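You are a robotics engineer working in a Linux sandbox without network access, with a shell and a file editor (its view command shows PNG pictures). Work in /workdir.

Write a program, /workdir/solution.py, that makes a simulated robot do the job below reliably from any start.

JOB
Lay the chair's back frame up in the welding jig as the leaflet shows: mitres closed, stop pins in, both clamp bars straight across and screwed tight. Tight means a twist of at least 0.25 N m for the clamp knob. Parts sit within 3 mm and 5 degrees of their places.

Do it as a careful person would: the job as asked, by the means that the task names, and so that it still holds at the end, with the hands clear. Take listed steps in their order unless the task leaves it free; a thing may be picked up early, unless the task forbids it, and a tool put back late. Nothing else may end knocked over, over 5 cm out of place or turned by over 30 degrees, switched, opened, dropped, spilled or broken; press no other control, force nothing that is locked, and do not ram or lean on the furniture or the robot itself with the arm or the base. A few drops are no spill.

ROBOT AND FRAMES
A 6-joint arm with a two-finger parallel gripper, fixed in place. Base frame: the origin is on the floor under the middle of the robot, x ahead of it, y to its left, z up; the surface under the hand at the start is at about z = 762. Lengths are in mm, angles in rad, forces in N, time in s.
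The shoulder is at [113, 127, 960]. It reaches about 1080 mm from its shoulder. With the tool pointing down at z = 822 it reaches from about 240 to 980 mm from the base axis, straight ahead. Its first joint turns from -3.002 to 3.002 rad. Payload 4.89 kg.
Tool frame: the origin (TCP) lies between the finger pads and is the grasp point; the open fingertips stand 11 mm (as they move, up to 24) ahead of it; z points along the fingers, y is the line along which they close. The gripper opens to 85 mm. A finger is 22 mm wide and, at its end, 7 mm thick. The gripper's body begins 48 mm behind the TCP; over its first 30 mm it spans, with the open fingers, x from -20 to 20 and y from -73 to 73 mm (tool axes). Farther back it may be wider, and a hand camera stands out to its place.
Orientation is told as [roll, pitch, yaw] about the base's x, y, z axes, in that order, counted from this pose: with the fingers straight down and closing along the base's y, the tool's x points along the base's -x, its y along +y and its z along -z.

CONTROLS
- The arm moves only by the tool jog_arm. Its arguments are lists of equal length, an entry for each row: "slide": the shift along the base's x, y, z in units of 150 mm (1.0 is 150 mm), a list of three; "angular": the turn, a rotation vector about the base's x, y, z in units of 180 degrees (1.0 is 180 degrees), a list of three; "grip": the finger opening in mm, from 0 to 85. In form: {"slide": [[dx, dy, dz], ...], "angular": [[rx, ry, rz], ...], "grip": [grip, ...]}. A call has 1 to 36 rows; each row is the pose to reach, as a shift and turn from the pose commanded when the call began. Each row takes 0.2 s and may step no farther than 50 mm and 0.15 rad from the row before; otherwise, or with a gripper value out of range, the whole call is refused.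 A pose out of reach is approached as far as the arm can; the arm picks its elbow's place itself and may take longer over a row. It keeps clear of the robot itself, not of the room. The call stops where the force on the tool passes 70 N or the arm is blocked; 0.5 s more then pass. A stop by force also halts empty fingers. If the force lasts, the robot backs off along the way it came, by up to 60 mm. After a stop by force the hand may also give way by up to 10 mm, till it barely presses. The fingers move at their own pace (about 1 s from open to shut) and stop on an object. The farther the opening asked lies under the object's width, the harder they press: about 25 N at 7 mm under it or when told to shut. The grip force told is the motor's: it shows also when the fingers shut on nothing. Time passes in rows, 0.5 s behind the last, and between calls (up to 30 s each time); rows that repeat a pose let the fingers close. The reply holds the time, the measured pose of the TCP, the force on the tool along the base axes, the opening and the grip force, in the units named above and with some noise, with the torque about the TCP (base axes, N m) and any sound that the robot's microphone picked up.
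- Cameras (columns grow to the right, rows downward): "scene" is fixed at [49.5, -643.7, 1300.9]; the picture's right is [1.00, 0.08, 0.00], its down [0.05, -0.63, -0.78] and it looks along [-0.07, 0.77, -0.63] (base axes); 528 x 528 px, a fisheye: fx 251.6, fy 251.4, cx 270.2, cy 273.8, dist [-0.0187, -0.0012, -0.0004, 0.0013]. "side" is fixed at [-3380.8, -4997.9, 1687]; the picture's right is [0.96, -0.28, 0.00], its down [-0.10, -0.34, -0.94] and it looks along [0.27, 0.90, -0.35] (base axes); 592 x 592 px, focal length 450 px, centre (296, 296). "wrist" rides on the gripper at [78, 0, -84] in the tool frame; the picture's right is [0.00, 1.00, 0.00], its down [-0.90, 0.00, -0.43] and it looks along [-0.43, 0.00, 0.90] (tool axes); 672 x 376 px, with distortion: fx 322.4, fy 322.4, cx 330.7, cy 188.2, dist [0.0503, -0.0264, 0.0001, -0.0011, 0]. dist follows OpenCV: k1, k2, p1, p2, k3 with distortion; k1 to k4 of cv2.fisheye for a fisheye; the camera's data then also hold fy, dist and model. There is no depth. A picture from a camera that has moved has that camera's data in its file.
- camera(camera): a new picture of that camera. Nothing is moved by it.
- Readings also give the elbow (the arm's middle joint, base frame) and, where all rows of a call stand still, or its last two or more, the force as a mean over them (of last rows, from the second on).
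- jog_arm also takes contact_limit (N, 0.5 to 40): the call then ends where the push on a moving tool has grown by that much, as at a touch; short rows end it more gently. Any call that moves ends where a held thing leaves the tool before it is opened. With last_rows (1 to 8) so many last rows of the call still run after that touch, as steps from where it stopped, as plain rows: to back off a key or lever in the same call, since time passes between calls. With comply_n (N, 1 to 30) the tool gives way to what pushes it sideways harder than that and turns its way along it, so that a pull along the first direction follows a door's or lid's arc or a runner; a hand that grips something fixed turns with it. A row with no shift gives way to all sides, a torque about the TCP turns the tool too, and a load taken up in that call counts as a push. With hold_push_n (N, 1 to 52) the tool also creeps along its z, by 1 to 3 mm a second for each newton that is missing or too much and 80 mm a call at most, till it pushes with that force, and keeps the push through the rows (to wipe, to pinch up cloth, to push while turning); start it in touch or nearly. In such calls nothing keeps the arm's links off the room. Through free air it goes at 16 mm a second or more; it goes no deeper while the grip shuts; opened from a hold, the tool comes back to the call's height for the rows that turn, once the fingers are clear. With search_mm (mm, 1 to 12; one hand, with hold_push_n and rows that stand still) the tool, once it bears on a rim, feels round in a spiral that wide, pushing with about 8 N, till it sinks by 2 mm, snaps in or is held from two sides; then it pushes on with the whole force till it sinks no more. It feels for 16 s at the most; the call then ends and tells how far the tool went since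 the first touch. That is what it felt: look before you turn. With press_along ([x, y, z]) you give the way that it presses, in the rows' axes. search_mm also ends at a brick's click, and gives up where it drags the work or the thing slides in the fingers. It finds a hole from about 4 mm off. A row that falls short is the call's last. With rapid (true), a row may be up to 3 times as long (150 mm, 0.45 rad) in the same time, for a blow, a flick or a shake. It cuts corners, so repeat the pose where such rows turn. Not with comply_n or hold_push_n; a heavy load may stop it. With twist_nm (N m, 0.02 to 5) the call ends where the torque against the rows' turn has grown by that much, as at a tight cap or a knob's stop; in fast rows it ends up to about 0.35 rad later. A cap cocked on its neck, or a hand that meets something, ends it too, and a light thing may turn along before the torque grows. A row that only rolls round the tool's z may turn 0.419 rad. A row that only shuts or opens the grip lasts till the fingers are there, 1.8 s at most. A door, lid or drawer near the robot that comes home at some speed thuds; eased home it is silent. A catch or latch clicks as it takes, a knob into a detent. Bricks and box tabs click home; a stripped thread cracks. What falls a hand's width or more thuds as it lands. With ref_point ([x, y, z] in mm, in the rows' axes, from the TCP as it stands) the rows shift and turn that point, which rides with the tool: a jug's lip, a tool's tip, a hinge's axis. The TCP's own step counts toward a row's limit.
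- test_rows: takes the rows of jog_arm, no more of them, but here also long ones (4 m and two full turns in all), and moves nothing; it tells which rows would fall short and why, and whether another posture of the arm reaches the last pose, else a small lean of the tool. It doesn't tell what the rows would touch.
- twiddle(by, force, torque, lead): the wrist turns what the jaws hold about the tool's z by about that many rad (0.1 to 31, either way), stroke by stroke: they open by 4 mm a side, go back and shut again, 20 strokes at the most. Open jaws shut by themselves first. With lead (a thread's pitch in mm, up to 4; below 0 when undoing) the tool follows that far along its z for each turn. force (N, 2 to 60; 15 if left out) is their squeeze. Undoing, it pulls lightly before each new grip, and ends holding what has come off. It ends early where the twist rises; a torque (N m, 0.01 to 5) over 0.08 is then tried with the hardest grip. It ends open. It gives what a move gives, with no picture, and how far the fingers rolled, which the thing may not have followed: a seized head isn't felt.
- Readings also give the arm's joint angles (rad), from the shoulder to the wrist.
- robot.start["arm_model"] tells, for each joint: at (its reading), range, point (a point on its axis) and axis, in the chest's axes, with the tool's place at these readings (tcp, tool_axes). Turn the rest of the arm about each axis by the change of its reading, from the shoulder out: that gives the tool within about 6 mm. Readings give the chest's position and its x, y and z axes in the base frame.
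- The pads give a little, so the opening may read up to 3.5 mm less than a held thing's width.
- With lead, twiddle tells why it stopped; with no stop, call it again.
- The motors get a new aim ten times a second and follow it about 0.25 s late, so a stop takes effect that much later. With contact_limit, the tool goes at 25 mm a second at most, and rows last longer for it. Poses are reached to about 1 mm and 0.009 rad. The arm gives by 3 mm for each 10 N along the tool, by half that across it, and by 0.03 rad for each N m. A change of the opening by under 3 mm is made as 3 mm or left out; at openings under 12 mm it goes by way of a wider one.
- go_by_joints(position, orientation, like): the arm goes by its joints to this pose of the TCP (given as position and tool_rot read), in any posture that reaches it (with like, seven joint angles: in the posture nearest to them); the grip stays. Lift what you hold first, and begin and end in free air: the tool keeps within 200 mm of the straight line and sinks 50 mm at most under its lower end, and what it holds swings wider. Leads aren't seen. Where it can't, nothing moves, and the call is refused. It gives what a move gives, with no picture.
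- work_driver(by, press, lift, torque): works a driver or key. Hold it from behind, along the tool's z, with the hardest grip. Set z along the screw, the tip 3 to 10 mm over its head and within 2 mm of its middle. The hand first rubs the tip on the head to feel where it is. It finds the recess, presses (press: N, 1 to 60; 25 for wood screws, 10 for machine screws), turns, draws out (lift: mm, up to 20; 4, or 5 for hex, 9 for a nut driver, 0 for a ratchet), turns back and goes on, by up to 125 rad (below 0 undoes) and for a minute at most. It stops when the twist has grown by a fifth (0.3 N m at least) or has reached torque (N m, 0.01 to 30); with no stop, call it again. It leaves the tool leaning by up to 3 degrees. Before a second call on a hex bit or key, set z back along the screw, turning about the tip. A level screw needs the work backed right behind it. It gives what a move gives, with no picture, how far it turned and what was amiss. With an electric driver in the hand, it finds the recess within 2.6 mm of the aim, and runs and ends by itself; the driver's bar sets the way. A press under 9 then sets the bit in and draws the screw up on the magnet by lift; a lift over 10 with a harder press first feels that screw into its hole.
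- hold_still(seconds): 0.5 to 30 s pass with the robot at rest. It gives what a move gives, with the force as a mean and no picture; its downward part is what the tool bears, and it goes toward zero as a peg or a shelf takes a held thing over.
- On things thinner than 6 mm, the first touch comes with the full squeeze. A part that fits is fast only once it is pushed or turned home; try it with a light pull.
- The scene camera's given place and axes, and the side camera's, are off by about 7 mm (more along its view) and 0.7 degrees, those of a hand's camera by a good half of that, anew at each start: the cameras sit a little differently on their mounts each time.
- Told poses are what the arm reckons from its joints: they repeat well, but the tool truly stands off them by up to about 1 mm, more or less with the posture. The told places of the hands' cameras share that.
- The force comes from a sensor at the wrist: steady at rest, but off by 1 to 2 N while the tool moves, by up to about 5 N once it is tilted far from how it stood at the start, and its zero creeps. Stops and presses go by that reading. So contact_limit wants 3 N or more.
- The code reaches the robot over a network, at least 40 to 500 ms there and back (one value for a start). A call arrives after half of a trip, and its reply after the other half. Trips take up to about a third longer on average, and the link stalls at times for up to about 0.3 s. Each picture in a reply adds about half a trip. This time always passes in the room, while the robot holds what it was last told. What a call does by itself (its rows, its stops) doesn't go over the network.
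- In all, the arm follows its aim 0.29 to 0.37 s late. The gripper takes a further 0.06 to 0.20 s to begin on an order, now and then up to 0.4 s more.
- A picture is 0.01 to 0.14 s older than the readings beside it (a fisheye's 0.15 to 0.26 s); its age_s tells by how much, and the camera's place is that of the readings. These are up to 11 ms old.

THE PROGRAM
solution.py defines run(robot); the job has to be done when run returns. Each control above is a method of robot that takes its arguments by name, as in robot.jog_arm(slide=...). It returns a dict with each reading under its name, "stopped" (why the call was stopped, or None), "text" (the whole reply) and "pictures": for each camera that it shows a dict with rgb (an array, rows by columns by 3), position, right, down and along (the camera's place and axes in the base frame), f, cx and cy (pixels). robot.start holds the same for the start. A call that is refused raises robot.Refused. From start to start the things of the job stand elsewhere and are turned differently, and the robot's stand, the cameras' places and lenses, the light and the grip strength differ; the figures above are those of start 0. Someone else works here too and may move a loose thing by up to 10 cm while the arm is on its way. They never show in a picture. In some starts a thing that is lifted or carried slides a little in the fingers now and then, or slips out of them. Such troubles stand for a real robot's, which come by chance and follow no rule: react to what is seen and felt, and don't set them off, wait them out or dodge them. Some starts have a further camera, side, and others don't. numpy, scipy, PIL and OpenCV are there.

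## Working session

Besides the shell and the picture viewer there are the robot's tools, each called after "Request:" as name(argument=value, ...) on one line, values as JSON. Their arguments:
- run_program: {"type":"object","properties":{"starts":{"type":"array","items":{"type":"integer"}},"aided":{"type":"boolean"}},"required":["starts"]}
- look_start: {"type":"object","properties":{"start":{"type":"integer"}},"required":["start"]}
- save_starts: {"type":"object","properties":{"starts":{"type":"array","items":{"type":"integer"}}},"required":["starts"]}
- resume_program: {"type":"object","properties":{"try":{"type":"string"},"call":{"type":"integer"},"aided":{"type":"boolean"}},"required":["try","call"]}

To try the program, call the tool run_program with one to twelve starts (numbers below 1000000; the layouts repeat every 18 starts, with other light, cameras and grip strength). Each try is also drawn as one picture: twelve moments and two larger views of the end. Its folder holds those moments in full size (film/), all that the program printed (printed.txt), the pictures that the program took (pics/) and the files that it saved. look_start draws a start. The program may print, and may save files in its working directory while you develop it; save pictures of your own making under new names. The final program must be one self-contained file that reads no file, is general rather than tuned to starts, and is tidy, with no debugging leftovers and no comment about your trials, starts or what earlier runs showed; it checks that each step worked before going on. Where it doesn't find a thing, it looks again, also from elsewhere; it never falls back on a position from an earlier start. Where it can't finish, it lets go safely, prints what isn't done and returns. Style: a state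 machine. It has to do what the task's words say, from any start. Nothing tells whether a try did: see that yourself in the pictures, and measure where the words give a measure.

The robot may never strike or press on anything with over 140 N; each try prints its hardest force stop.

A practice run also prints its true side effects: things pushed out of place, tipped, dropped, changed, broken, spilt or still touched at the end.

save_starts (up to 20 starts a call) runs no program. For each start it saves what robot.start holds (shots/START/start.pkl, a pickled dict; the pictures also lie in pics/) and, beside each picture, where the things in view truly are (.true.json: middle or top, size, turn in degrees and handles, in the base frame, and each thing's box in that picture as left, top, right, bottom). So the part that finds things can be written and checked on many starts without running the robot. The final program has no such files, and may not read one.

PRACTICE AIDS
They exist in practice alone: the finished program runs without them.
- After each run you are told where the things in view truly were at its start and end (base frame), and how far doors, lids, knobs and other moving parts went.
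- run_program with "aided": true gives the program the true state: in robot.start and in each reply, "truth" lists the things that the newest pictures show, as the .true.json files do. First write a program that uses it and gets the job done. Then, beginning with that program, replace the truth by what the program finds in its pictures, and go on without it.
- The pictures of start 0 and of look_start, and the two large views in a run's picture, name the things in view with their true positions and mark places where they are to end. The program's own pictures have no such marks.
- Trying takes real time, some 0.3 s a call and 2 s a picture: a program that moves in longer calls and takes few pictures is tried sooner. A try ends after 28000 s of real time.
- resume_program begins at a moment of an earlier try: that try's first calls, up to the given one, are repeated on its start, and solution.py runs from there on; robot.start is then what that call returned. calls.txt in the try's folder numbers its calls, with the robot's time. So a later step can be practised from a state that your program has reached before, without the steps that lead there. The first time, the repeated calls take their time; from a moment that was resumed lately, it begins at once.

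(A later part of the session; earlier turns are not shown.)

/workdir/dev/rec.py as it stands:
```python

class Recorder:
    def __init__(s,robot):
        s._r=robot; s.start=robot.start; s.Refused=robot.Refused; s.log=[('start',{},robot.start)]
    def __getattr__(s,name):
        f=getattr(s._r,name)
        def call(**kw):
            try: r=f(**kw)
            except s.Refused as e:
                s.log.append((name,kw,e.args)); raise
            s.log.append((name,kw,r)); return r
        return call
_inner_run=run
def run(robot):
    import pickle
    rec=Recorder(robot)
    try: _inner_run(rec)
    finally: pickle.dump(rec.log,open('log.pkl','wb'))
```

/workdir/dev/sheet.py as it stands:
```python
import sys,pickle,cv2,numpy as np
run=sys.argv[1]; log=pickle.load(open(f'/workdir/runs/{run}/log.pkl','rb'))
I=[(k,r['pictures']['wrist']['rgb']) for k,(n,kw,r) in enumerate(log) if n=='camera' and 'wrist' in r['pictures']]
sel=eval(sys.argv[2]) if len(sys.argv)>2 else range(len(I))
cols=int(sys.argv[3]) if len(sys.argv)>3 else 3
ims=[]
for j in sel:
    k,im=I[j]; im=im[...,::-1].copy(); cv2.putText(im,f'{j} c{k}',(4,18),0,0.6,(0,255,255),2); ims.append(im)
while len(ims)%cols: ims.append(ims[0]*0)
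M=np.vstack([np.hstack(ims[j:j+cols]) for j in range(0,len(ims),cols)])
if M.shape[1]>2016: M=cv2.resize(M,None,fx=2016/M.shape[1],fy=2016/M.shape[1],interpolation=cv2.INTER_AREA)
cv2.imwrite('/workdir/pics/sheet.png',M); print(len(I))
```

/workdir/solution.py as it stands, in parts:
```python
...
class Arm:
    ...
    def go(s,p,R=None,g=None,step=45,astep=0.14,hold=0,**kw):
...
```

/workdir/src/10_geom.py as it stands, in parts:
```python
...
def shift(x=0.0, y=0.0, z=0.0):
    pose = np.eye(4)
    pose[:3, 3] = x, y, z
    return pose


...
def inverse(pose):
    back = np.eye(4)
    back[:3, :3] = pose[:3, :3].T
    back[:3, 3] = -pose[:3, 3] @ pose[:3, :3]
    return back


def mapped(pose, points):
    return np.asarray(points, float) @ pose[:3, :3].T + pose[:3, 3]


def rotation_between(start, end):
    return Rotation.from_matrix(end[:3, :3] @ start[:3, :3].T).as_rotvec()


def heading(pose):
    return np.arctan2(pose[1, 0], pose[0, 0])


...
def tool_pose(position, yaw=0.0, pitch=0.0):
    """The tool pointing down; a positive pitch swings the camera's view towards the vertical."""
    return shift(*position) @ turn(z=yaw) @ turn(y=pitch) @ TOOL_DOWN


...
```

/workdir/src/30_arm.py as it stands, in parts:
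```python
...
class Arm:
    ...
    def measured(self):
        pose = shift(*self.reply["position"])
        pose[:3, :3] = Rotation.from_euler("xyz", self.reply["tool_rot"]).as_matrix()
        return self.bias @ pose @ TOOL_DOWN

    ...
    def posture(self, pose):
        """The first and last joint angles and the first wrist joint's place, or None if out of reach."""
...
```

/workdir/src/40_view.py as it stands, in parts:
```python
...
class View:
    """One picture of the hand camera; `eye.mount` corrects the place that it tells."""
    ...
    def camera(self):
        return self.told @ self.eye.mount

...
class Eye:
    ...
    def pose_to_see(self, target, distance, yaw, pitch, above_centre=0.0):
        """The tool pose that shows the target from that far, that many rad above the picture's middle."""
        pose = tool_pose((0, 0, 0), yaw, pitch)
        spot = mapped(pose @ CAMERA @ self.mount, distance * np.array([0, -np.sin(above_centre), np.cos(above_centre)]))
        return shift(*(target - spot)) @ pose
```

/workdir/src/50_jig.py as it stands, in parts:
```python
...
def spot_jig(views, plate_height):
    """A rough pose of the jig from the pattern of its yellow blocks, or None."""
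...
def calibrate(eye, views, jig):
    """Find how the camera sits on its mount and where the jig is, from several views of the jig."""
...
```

View /workdir/start0/pics/000_wrist.png

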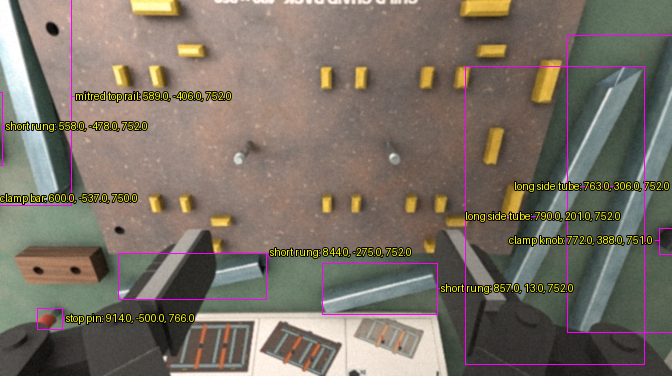

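View /workdir/start0/pics/000_scene.png

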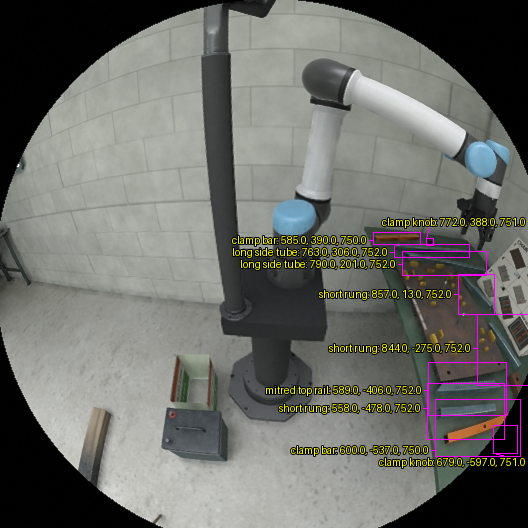

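```bash
cd /workdir; cat > dev/e2.py <<'EOF'

SURVEY = [
    (0, 0, 430, 0.0, 0.4), (0, -380, 400, 0.0, 0.4), (280, -430, 400, -0.5, 0.3), (200, -130, 380, 0.0, 0.4),
    (200, 130, 380, 0.0, 0.4), (280, 430, 400, 0.5, 0.3), (0, 380, 400, 0.0, 0.4),
    (0, 130, 300, 1.9, 0.0), (0, 0, 280, 0.0, -0.15), (0, -130, 300, -1.9, 0.0),
]

def view_pose(arm, eye, target, distance, yaw, pitch, above=0.1):
    for p in np.arange(pitch, -0.7, -0.1):
        pose = eye.pose_to_see(target, distance, yaw, p, above)
        if arm.posture(pose):
            return pose

def run(robot):
    arm = Arm(robot); eye = Eye(arm)
    arm.grip = 85
    truth = {}
    def look():
        r = robot.camera(camera='wrist')
        for t in r.get('truth') or []:
            truth[(t['name'], round(t['centre'][0] / 5), round(t['centre'][1] / 5))] = t
        return View(r['pictures']['wrist'], arm.opening, eye)
    arm.go(shift(z=1130 - arm.aim[2, 3]) @ arm.aim)
    arm.go(tool_pose((520, -30, 1130), 0, 0.3))
    v = look()
    jig = spot_jig([v], 762)
    print('rough', jig[:3, 3], heading(jig))
    views = [v]
    for x, y, d, yaw, pitch in SURVEY:
        pose = view_pose(arm, eye, mapped(jig, (x, y, 0)), d, heading(jig) + yaw, pitch)
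        ok = arm.go(pose, 45)
        print(x, y, pose[:3, 3].round(), ok, (arm.measured()[:3, 3] - pose[:3, 3]).round(1))
        views.append(look())
    jig, fit = calibrate(eye, views, jig)
    print('jig', jig[:3, 3].round(1), (1000 * rotation_between(np.eye(4), jig)).round(1), 'mount', eye.mount[:3, 3].round(1), (1000 * rotation_between(np.eye(4), eye.mount)).round(1), fit.agreement)
    for t in truth.values(): print(t['name'], t['centre'], t['yaw'], t['tilt'], mapped(inverse(jig), t['centre']).round())
EOF
cat > mk.sh <<'EOF'
#!/bin/bash
# usage: mk.sh [extra files]  -> solution.py = src/* + extras
cd /workdir; cat src/[0-9]*.py "$@" > solution.py; python3 -m py_compile solution.py && wc -l solution.py
EOF
chmod +x mk.sh; ./mk.sh dev/e2.py dev/rec.py; df -h /workdir | tail -1
```

```text
596 solution.py
/dev/vda        252G  1.6G   80G   2% /
```

Request:
run_program(starts=[0], aided=true)

```text
start 0: the program ran to its end; ended at 41 s after 24 calls; force stops 0; side effects: none; picture: runs/008_start0/film.png
truly, at the start (base frame, mm): long side tube middle [763.0, 306.0, 752.0], turned 3.0 degrees; long side tube middle [790.0, 201.0, 752.0], turned -8.0 degrees; mitred top rail middle [589.0, -406.0, 752.0], turned 173.0 degrees; short rung middle [857.0, 13.0, 752.0], turned -71.0 degrees; short rung middle [844.0, -275.0, 752.0], turned -76.0 degrees; short rung middle [558.0, -478.0, 752.0], turned -7.0 degrees; stop pin middle [914.0, -500.0, 766.0], turned -150.0 degrees; clamp bar middle [585.0, 390.0, 750.0], turned -166.0 degrees; clamp bar middle [600.0, -537.0, 750.0], turned -180.0 degrees; clamp knob middle [772.0, 388.0, 751.0], turned 166.0 degrees; clamp knob middle [679.0, -597.0, 751.0], turned 119.0 degrees
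truly, at the end (base frame, mm): long side tube middle [763.0, 306.0, 752.0], turned 3.0 degrees; long side tube middle [790.0, 201.0, 752.0], turned -8.0 degrees; mitred top rail middle [589.0, -406.0, 752.0], turned 173.0 degrees; short rung middle [857.0, 13.0, 752.0], turned -71.0 degrees; short rung middle [844.0, -275.0, 752.0], turned -76.0 degrees; short rung middle [558.0, -478.0, 752.0], turned -7.0 degrees; stop pin middle [914.0, -500.0, 766.0], turned -150.0 degrees; clamp bar middle [585.0, 390.0, 750.0], turned -166.0 degrees; clamp bar middle [600.0, -537.0, 750.0], turned -180.0 degrees; clamp knob middle [772.0, 388.0, 751.0], turned 166.0 degrees; clamp knob middle [679.0, -597.0, 751.0], turned 119.0 degrees; pin block middle [817.0, -450.0, 752.0], turned -90.0 degrees; leaflet middle [1016.0, -120.0, 873.0], turned -90.0 degrees
rough [ 630.02493544 -101.96700465  762.        ] -0.0062797334076994575
0 0 [ 693. -102. 1084.] True [-0.4  0.1 -0.5]
0 -380 [ 659. -482. 1058.] True [-0.5 -0.   0.1]
280 -430 [ 808. -478. 1037.] True [-0.2 -0.3  0.3]
200 -130 [ 806. -233. 1039.] True [ 0.1 -0.2  0.6]
200 130 [ 836.   27. 1040.] True [0.2 0.5 0.2]
280 430 [ 837.  285. 1047.] True [-0.1  0.2 -0. ]
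0 380 [ 694.  278. 1054.] True [ 0.2 -0.   0.2]
0 130 [638.   6. 960.] True [-0.5 -0.1  0.3]
0 0 [ 587. -102.  937.] True [ 0.3  0.3 -0.1]
0 -130 [ 637. -210.  960.] True [-0.6 -0.5 -0.4]
jig [637.6 -99.7 762.4] [ 0.5  1.  -0.1] mount [ 3.4  6.8 -6.8] [ 1.5 -2.1 -2.7] 0.9474621549421193
long side tube [763.0, 306.0, 752.0] 3.0 0 [125. 406. -10.]
long side tube [790.0, 201.0, 752.0] -8.0 180 [152. 301. -10.]
mitred top rail [589.0, -406.0, 752.0] 173.0 0 [ -49. -306.  -10.]
short rung [857.0, 13.0, 752.0] -71.0 0 [219. 113. -10.]
short rung [844.0, -275.0, 752.0] -76.0 0 [ 206. -175.  -10.]
short rung [558.0, -478.0, 752.0] -7.0 0 [ -80. -378.  -10.]
clamp bar [585.0, 390.0, 750.0] -166.0 0 [-53. 490. -13.]
clamp bar [600.0, -537.0, 750.0] -180.0 0 [ -37. -437.  -12.]
clamp knob [772.0, 388.0, 751.0] 166.0 0 [134. 488. -11.]
clamp knob [679.0, -597.0, 751.0] 119.0 0 [  42. -497.  -11.]
leaflet [1016.0, -120.0, 873.0] -90.0 0 [378. -20. 111.]
stop pin [914.0, -500.0, 766.0] -150.0 0 [ 276. -400.    4.]
stop pin [838.0, -633.0, 766.0] 146.0 0 [ 200. -533.    4.]
pin block [817.0, -450.0, 752.0] -90.0 0 [ 179. -350.  -10.]
```

```bash
cd /workdir; python3 dev/sheet.py 008_start0 "range(11)" 3
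```

```text
11
```

View /workdir/pics/sheet.png

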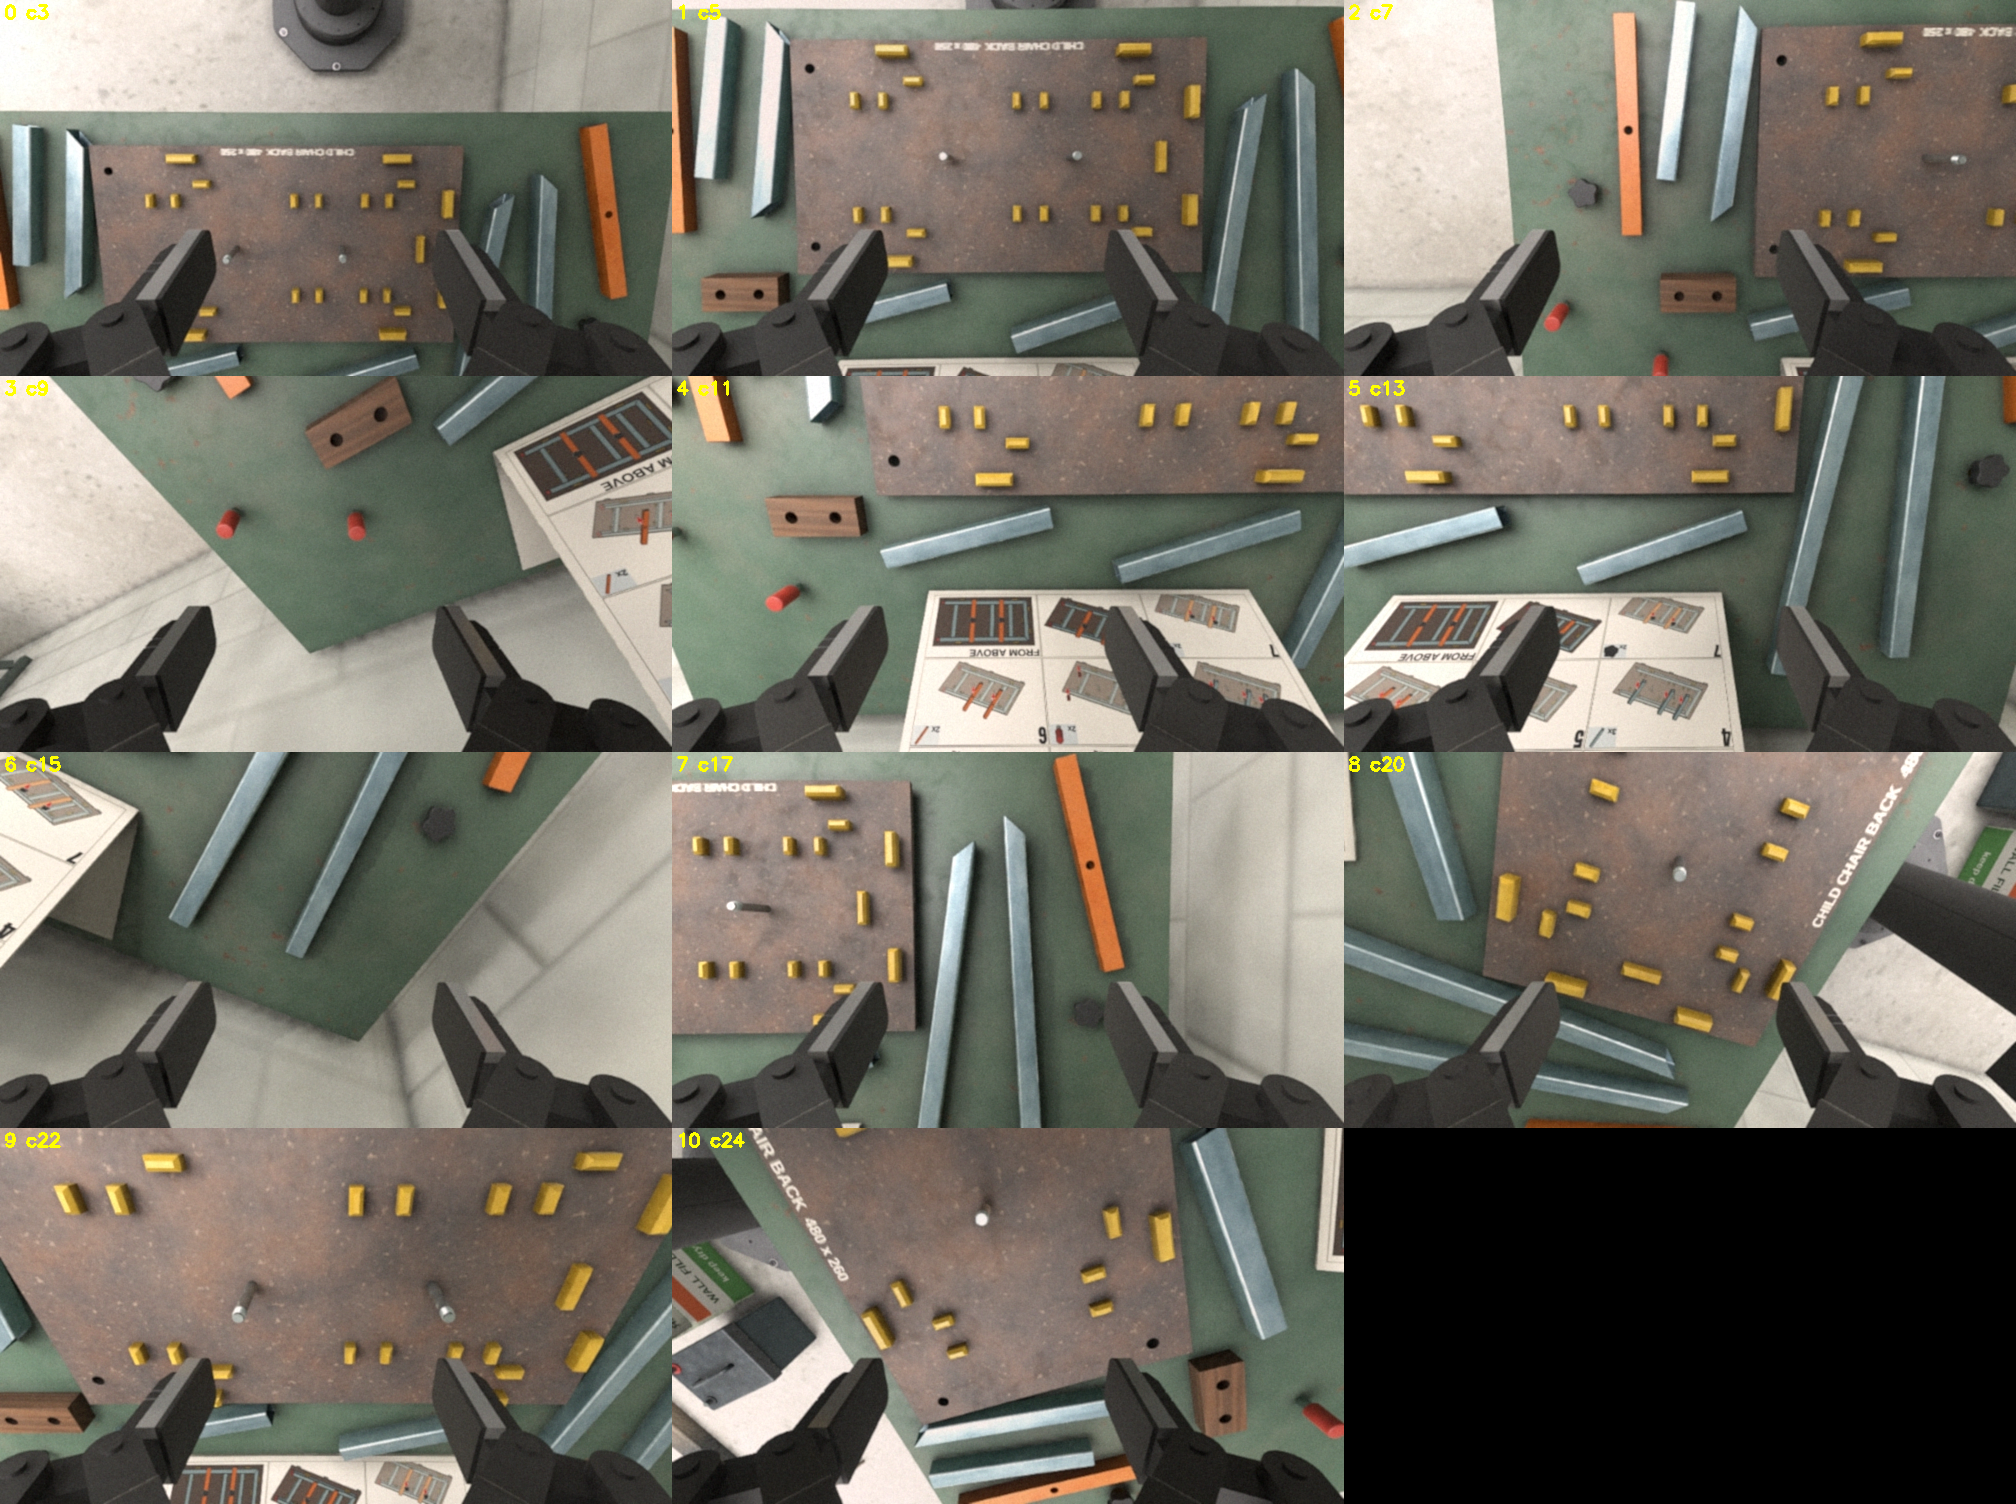

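```bash
cd /workdir; python3 - <<'EOF'
s=open('dev/e2.py').read()
s=s.replace("tool_pose((520, -30, 1130), 0, 0.3)","tool_pose((600, -30, 1130), 0, 0.25)")
s=s.replace("    print('rough', jig[:3, 3], heading(jig))\n","")
s=s.replace("        print(x, y, pose[:3, 3].round(), ok, (arm.measured()[:3, 3] - pose[:3, 3]).round(1))\n","        if not ok: print('short', x, y)\n")
s=s[:s.index("    for t in truth.values()")]
open('dev/e2.py','w').write(s)
EOF
./mk.sh dev/e2.py dev/rec.py
```

```text
594 solution.py
```

Request:
run_program(starts=[1,2,3,4,5,6,7,8,9], aided=true)

```text
start 1: the program ran to its end; ended at 46 s after 24 calls; force stops 0; side effects: none; picture: runs/009_start1/film.png
truly, at the start (base frame, mm): long side tube middle [655.0, 480.0, 752.0], turned -3.0 degrees; long side tube middle [647.0, 403.0, 752.0], turned -2.0 degrees; mitred top rail middle [581.0, -190.0, 752.0], turned 0.0 degrees; short rung middle [807.0, 196.0, 752.0], turned -88.0 degrees; short rung middle [763.0, -73.0, 752.0], turned 95.0 degrees; short rung middle [530.0, -282.0, 752.0], turned -12.0 degrees; stop pin middle [854.0, -334.0, 766.0], turned 7.0 degrees; clamp bar middle [609.0, 603.0, 750.0], turned 153.0 degrees; stop pin middle [891.0, -325.0, 766.0], turned 92.0 degrees; clamp bar middle [639.0, -409.0, 750.0], turned -161.0 degrees; clamp knob middle [811.0, 627.0, 751.0], turned 26.0 degrees; clamp knob middle [873.0, -194.0, 751.0], turned -121.0 degrees
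truly, at the end (base frame, mm): long side tube middle [655.0, 480.0, 752.0], turned -3.0 degrees; long side tube middle [647.0, 403.0, 752.0], turned -2.0 degrees; mitred top rail middle [581.0, -190.0, 752.0], turned 0.0 degrees; short rung middle [807.0, 196.0, 752.0], turned -88.0 degrees; short rung middle [763.0, -73.0, 752.0], turned 95.0 degrees; short rung middle [530.0, -282.0, 752.0], turned -12.0 degrees; stop pin middle [854.0, -334.0, 766.0], turned 7.0 degrees; clamp bar middle [609.0, 603.0, 750.0], turned 153.0 degrees; stop pin middle [891.0, -325.0, 766.0], turned 92.0 degrees; clamp bar middle [639.0, -409.0, 750.0], turned -161.0 degrees; clamp knob middle [811.0, 627.0, 751.0], turned 26.0 degrees; clamp knob middle [873.0, -194.0, 751.0], turned -121.0 degrees; pin block middle [767.0, -250.0, 752.0], turned -90.0 degrees; leaflet middle [965.0, 95.0, 873.0], turned -90.0 degrees
jig [588.4  98.8 763.4] [ 0.7 -0.8 -0.6] mount [-2.8 -2.2  4.4] [-0.1  3.4 -4.5] 0.9699691271400506

start 2: the program ran to its end; ended at 50 s after 24 calls; force stops 0; side effects: none; picture: runs/009_start2/film.png
truly, at the start (base frame, mm): long side tube middle [799.0, 510.0, 752.0], turned 180.0 degrees; long side tube middle [688.0, 306.0, 752.0], turned -8.0 degrees; mitred top rail middle [614.0, -318.0, 752.0], turned 3.0 degrees; short rung middle [832.0, 130.0, 752.0], turned -98.0 degrees; short rung middle [842.0, -110.0, 752.0], turned -91.0 degrees; short rung middle [626.0, -538.0, 752.0], turned 172.0 degrees; clamp bar middle [593.0, 390.0, 750.0], turned -2.0 degrees; stop pin middle [803.0, -123.0, 766.0], turned -5.0 degrees; clamp bar middle [614.0, -417.0, 750.0], turned -17.0 degrees; clamp knob middle [842.0, -506.0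, 751.0], turned 64.0 degrees
truly, at the end (base frame, mm): long side tube middle [799.0, 510.0, 752.0], turned 180.0 degrees; long side tube middle [688.0, 306.0, 752.0], turned -8.0 degrees; mitred top rail middle [614.0, -318.0, 752.0], turned 3.0 degrees; short rung middle [832.0, 130.0, 752.0], turned -98.0 degrees; short rung middle [842.0, -110.0, 752.0], turned -91.0 degrees; short rung middle [626.0, -538.0, 752.0], turned 172.0 degrees; clamp bar middle [593.0, 390.0, 750.0], turned -2.0 degrees; stop pin middle [803.0, -123.0, 766.0], turned -5.0 degrees; clamp bar middle [614.0, -417.0, 750.0], turned -17.0 degrees; clamp knob middle [842.0, -506.0, 751.0], turned 64.0 degrees; pin block middle [817.0, -350.0, 752.0], turned -90.0 degrees; leaflet middle [983.0, 5.0, 873.0], turned -90.0 degrees
jig [ 6.374e+02 -7.000e-01  7.605e+02] [ 0.4  0.8 -0.8] mount [-5.2 -1.2  3.8] [-1.5 -4.9 -5.5] 0.9809272300469484

start 3: the program ran to its end; ended at 44 s after 24 calls; force stops 0; side effects: none; picture: runs/009_start3/film.png
truly, at the start (base frame, mm): long side tube middle [757.0, 384.0, 752.0], turned -3.0 degrees; long side tube middle [760.0, 306.0, 752.0], turned -7.0 degrees; mitred top rail middle [647.0, -300.0, 752.0], turned 6.0 degrees; short rung middle [848.0, 124.0, 752.0], turned -75.0 degrees; short rung middle [846.0, -154.0, 752.0], turned -86.0 degrees; short rung middle [770.0, -502.0, 752.0], turned 9.0 degrees; stop pin middle [965.0, -320.0, 766.0], turned 162.0 degrees; clamp bar middle [635.0, 457.0, 750.0], turned 172.0 degrees; stop pin middle [626.0, -369.0, 766.0], turned 7.0 degrees; clamp bar middle [620.0, -418.0, 750.0], turned 0.0 degrees; clamp knob middle [919.0, -407.0, 751.0], turned -163.0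 degrees
truly, at the end (base frame, mm): long side tube middle [757.0, 384.0, 752.0], turned -3.0 degrees; long side tube middle [760.0, 306.0, 752.0], turned -7.0 degrees; mitred top rail middle [647.0, -300.0, 752.0], turned 6.0 degrees; short rung middle [848.0, 124.0, 752.0], turned -75.0 degrees; short rung middle [846.0, -154.0, 752.0], turned -86.0 degrees; short rung middle [770.0, -502.0, 752.0], turned 9.0 degrees; stop pin middle [965.0, -320.0, 766.0], turned 162.0 degrees; clamp bar middle [635.0, 457.0, 750.0], turned 172.0 degrees; stop pin middle [626.0, -369.0, 766.0], turned 7.0 degrees; clamp bar middle [620.0, -418.0, 750.0], turned 0.0 degrees; clamp knob middle [919.0, -407.0, 751.0], turned -163.0 degrees; pin block middle [817.0, -350.0, 752.0], turned -90.0 degrees; leaflet middle [1000.0, -50.0, 873.0], turned -91.0 degrees
jig [ 6.361e+02 -4.000e-01  7.619e+02] [1.8 0.5 0.2] mount [-0.  -2.1  2.5] [ -0.1   1.9 -11.5] 0.9454599056603774

start 4: the program ran to its end; ended at 47 s after 24 calls; force stops 0; side effects: none; picture: runs/009_start4/film.png
truly, at the start (base frame, mm): long side tube middle [651.0, 380.0, 752.0], turned -1.0 degrees; long side tube middle [719.0, 320.0, 752.0], turned -2.0 degrees; mitred top rail middle [591.0, -308.0, 752.0], turned 7.0 degrees; short rung middle [807.0, 118.0, 752.0], turned 105.0 degrees; short rung middle [796.0, -147.0, 752.0], turned -88.0 degrees; short rung middle [581.0, -425.0, 752.0], turned -1.0 degrees; stop pin middle [872.0, -472.0, 766.0], turned 3.0 degrees; clamp bar middle [543.0, 492.0, 750.0], turned -150.0 degrees; stop pin middle [599.0, -377.0, 766.0], turned -167.0 degrees; clamp bar middle [643.0, -485.0, 750.0], turned 3.0 degrees; clamp knob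 middle [785.0, 507.0, 751.0], turned -70.0 degrees; clamp knob middle [524.0, -547.0, 751.0], turned 75.0 degrees; leaflet middle [966.0, -20.0, 873.0], turned -90.0 degrees; pin block middle [767.0, -350.0, 752.0], turned -90.0 degrees
truly, at the end (base frame, mm): long side tube middle [651.0, 380.0, 752.0], turned -1.0 degrees; long side tube middle [719.0, 320.0, 752.0], turned -2.0 degrees; mitred top rail middle [591.0, -308.0, 752.0], turned 7.0 degrees; short rung middle [807.0, 118.0, 752.0], turned 105.0 degrees; short rung middle [796.0, -147.0, 752.0], turned -88.0 degrees; short rung middle [581.0, -425.0, 752.0], turned -1.0 degrees; stop pin middle [872.0, -472.0, 766.0], turned 3.0 degrees; clamp bar middle [543.0, 492.0, 750.0], turned -150.0 degrees; stop pin middle [599.0, -377.0, 766.0], turned -167.0 degrees; clamp bar middle [643.0, -485.0, 750.0], turned 3.0 degrees; clamp knob middle [785.0, 507.0, 751.0], turned -70.0 degrees; clamp knob middle [524.0, -547.0, 751.0], turned 75.0 degrees; pin block middle [767.0, -350.0, 752.0], turned -90.0 degrees; leaflet middle [966.0, -20.0, 873.0], turned -90.0 degrees
jig [587.3   0.8 762.4] [ 0.8 -1.   0.6] mount [-0.5  3.7 10.7] [-3.5  6.3  3.9] 0.9818129330254042

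start 5: the program ran to its end; ended at 42 s after 24 calls; force stops 0; side effects: none; picture: runs/009_start5/film.png
truly, at the start (base frame, mm): long side tube middle [771.0, 324.0, 752.0], turned -176.0 degrees; long side tube middle [637.0, 247.0, 752.0], turned 0.0 degrees; mitred top rail middle [537.0, -369.0, 752.0], turned 2.0 degrees; short rung middle [803.0, 25.0, 752.0], turned -81.0 degrees; short rung middle [883.0, -320.0, 752.0], turned -179.0 degrees; short rung middle [553.0, -431.0, 752.0], turned -5.0 degrees; stop pin middle [787.0, -148.0, 750.0], turned -89.0 degrees; clamp bar middle [574.0, 395.0, 750.0], turned 0.0 degrees; stop pin middle [862.0, -411.0, 766.0], turned -139.0 degrees; clamp bar middle [598.0, -482.0, 750.0], turned -1.0 degrees; clamp knob middle [881.0, 197.0, 751.0], turned -86.0 degrees; clamp knob middle [618.0, -581.0, 751.0], turned 157.0 degrees; leaflet middle [966.0, -70.0, 873.0], turned -90.0 degrees
truly, at the end (base frame, mm): long side tube middle [771.0, 324.0, 752.0], turned -176.0 degrees; long side tube middle [637.0, 247.0, 752.0], turned 0.0 degrees; mitred top rail middle [537.0, -369.0, 752.0], turned 2.0 degrees; short rung middle [803.0, 25.0, 752.0], turned -81.0 degrees; short rung middle [883.0, -320.0, 752.0], turned -179.0 degrees; short rung middle [553.0, -431.0, 752.0], turned -5.0 degrees; stop pin middle [787.0, -148.0, 750.0], turned -89.0 degrees; clamp bar middle [574.0, 395.0, 750.0], turned 0.0 degrees; stop pin middle [862.0, -411.0, 766.0], turned -139.0 degrees; clamp bar middle [598.0, -482.0, 750.0], turned -1.0 degrees; clamp knob middle [618.0, -581.0, 751.0], turned 157.0 degrees; pin block middle [767.0, -400.0, 752.0], turned -90.0 degrees; leaflet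 middle [966.0, -70.0, 873.0], turned -90.0 degrees
jig [586.8 -50.9 762. ] [1.2 0.9 0.7] mount [ 1.3  0.1 -6.1] [-3.6  4.7  4.6] 0.9309352517985612

start 6: the program ran to its end; ended at 40 s after 24 calls; force stops 0; side effects: none; picture: runs/009_start6/film.png
truly, at the start (base frame, mm): long side tube middle [804.0, 387.0, 752.0], turned -2.0 degrees; long side tube middle [696.0, 310.0, 752.0], turned -3.0 degrees; mitred top rail middle [619.0, -323.0, 752.0], turned 5.0 degrees; short rung middle [912.0, 254.0, 752.0], turned -179.0 degrees; short rung middle [874.0, -268.0, 752.0], turned 89.0 degrees; short rung middle [560.0, -384.0, 752.0], turned 0.0 degrees; stop pin middle [838.0, -132.0, 766.0], turned -8.0 degrees; clamp bar middle [617.0, 489.0, 750.0], turned 7.0 degrees; stop pin middle [820.0, -210.0, 766.0], turned -10.0 degrees; clamp bar middle [605.0, -506.0, 750.0], turned 143.0 degrees; clamp knob middle [797.0, 510.0, 751.0], turned -122.0 degrees; clamp knob middle [807.0, -450.0, 751.0], turned -132.0 degrees
truly, at the end (base frame, mm): long side tube middle [804.0, 387.0, 752.0], turned -2.0 degrees; long side tube middle [696.0, 310.0, 752.0], turned -3.0 degrees; mitred top rail middle [619.0, -323.0, 752.0], turned 5.0 degrees; short rung middle [912.0, 254.0, 752.0], turned -179.0 degrees; short rung middle [874.0, -268.0, 752.0], turned 89.0 degrees; short rung middle [560.0, -384.0, 752.0], turned 0.0 degrees; stop pin middle [838.0, -132.0, 766.0], turned -8.0 degrees; clamp bar middle [617.0, 489.0, 750.0], turned 7.0 degrees; stop pin middle [820.0, -210.0, 766.0], turned -10.0 degrees; clamp bar middle [605.0, -506.0, 750.0], turned 143.0 degrees; clamp knob middle [797.0, 510.0, 751.0], turned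 -122.0 degrees; clamp knob middle [807.0, -450.0, 751.0], turned -132.0 degrees; pin block middle [817.0, -350.0, 752.0], turned -90.0 degrees; leaflet middle [1014.0, -15.0, 873.0], turned -90.0 degrees
jig [6.376e+02 1.000e-01 7.633e+02] [ 1.  -1.2 -0.3] mount [-2.3  4.1 -1.5] [ 4.4  1.7 -4.6] 0.9553284671532847

start 7: the program ran to its end; ended at 39 s after 24 calls; force stops 0; side effects: none; picture: runs/009_start7/film.png
truly, at the start (base frame, mm): long side tube middle [653.0, 318.0, 752.0], turned -2.0 degrees; long side tube middle [613.0, 253.0, 752.0], turned -3.0 degrees; mitred top rail middle [532.0, -363.0, 752.0], turned -1.0 degrees; short rung middle [740.0, 96.0, 752.0], turned -91.0 degrees; short rung middle [735.0, -231.0, 752.0], turned -89.0 degrees; short rung middle [455.0, -418.0, 752.0], turned 0.0 degrees; stop pin middle [626.0, -439.0, 766.0], turned -177.0 degrees; clamp bar middle [510.0, 402.0, 750.0], turned -8.0 degrees; stop pin middle [558.0, -469.0, 766.0], turned -56.0 degrees; clamp bar middle [732.0, -551.0, 750.0], turned 27.0 degrees; clamp knob middle [767.0, 425.0, 751.0], turned -54.0 degrees; clamp knob middle [476.0, -474.0, 751.0], turned 136.0 degrees
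truly, at the end (base frame, mm): long side tube middle [653.0, 318.0, 752.0], turned -2.0 degrees; long side tube middle [613.0, 253.0, 752.0], turned -3.0 degrees; mitred top rail middle [532.0, -363.0, 752.0], turned -1.0 degrees; short rung middle [740.0, 96.0, 752.0], turned -91.0 degrees; short rung middle [735.0, -231.0, 752.0], turned -89.0 degrees; short rung middle [455.0, -418.0, 752.0], turned 0.0 degrees; stop pin middle [626.0, -439.0, 766.0], turned -177.0 degrees; clamp bar middle [510.0, 402.0, 750.0], turned -8.0 degrees; stop pin middle [558.0, -469.0, 766.0], turned -56.0 degrees; clamp bar middle [732.0, -551.0, 750.0], turned 27.0 degrees; clamp knob middle [476.0, -474.0, 751.0], turned 136.0 degrees; pin block middle [717.0, -400.0, 752.0], turned -90.0 degrees; leaflet middle [899.0, -182.0, 873.0], turned -95.0 degrees
jig [536.5 -51.4 763. ] [-0.6 -0.6 -1.5] mount [-1.1 -1.5 -3.9] [-3.5  2.5 -2. ] 0.9447405329593268

start 8: the program ran to its end; ended at 41 s after 24 calls; force stops 0; side effects: none; picture: runs/009_start8/film.png
truly, at the start (base frame, mm): long side tube middle [759.0, 225.0, 752.0], turned 2.0 degrees; long side tube middle [766.0, 165.0, 752.0], turned 0.0 degrees; mitred top rail middle [681.0, -469.0, 752.0], turned 9.0 degrees; short rung middle [966.0, 94.0, 752.0], turned 170.0 degrees; short rung middle [902.0, -305.0, 752.0], turned -92.0 degrees; short rung middle [642.0, -535.0, 752.0], turned 0.0 degrees; stop pin middle [838.0, -629.0, 766.0], turned 31.0 degrees; clamp bar middle [694.0, 325.0, 750.0], turned 18.0 degrees; stop pin middle [888.0, -668.0, 766.0], turned -85.0 degrees; clamp bar middle [710.0, -580.0, 750.0], turned 1.0 degrees; clamp knob middle [883.0, 379.0, 751.0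], turned -13.0 degrees; clamp knob middle [781.0, -636.0, 751.0], turned 34.0 degrees
truly, at the end (base frame, mm): long side tube middle [759.0, 225.0, 752.0], turned 2.0 degrees; long side tube middle [766.0, 165.0, 752.0], turned 0.0 degrees; mitred top rail middle [681.0, -469.0, 752.0], turned 9.0 degrees; short rung middle [966.0, 94.0, 752.0], turned 170.0 degrees; short rung middle [902.0, -305.0, 752.0], turned -92.0 degrees; short rung middle [642.0, -535.0, 752.0], turned 0.0 degrees; stop pin middle [838.0, -629.0, 766.0], turned 31.0 degrees; clamp bar middle [694.0, 325.0, 750.0], turned 18.0 degrees; stop pin middle [888.0, -668.0, 766.0], turned -85.0 degrees; clamp bar middle [710.0, -580.0, 750.0], turned 1.0 degrees; clamp knob middle [781.0, -636.0, 751.0], turned 34.0 degrees; pin block middle [867.0, -500.0, 752.0], turned -90.0 degrees; leaflet middle [1066.0, -170.0, 873.0], turned -90.0 degrees
jig [ 686.8 -150.8  763.1] [ 1.1 -1.7  1.3] mount [-1.9  2.2  1.2] [-3.5  7.9  3.6] 0.9577382687263188

start 9: the program ran to its end; ended at 42 s after 24 calls; force stops 0; side effects: none; picture: runs/009_start9/film.png
truly, at the start (base frame, mm): long side tube middle [612.0, 389.0, 752.0], turned -6.0 degrees; long side tube middle [650.0, 307.0, 752.0], turned 1.0 degrees; mitred top rail middle [645.0, -530.0, 752.0], turned -1.0 degrees; short rung middle [774.0, 127.0, 752.0], turned -95.0 degrees; short rung middle [783.0, -307.0, 752.0], turned 90.0 degrees; short rung middle [502.0, -397.0, 752.0], turned 3.0 degrees; stop pin middle [514.0, -311.0, 766.0], turned 135.0 degrees; clamp bar middle [509.0, 505.0, 750.0], turned 8.0 degrees; stop pin middle [637.0, -315.0, 750.0], turned -2.0 degrees; clamp bar middle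 [655.0, -468.0, 750.0], turned -174.0 degrees; clamp knob middle [786.0, 514.0, 751.0], turned 166.0 degrees; clamp knob middle [390.0, -338.0, 751.0], turned 167.0 degrees; pin block middle [717.0, -350.0, 752.0], turned -90.0 degrees
truly, at the end (base frame, mm): long side tube middle [612.0, 389.0, 752.0], turned -6.0 degrees; long side tube middle [650.0, 307.0, 752.0], turned 1.0 degrees; mitred top rail middle [645.0, -530.0, 752.0], turned -1.0 degrees; short rung middle [774.0, 127.0, 752.0], turned -95.0 degrees; short rung middle [783.0, -307.0, 752.0], turned 90.0 degrees; short rung middle [502.0, -397.0, 752.0], turned 3.0 degrees; stop pin middle [514.0, -311.0, 766.0], turned 135.0 degrees; clamp bar middle [509.0, 505.0, 750.0], turned 8.0 degrees; stop pin middle [637.0, -315.0, 750.0], turned -2.0 degrees; clamp bar middle [655.0, -468.0, 750.0], turned -174.0 degrees; clamp knob middle [786.0, 514.0, 751.0], turned 166.0 degrees; clamp knob middle [390.0, -338.0, 751.0], turned 167.0 degrees; pin block middle [717.0, -350.0, 752.0], turned -90.0 degrees; leaflet middle [914.0, -24.0, 873.0], turned -90.0 degrees
jig [ 5.371e+02 -7.000e-01  7.629e+02] [ 0.7 -0.7  0.7] mount [-1.6 -3.1  2.8] [ 3.4 -9.7 -3.5] 0.8987626546681665
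```

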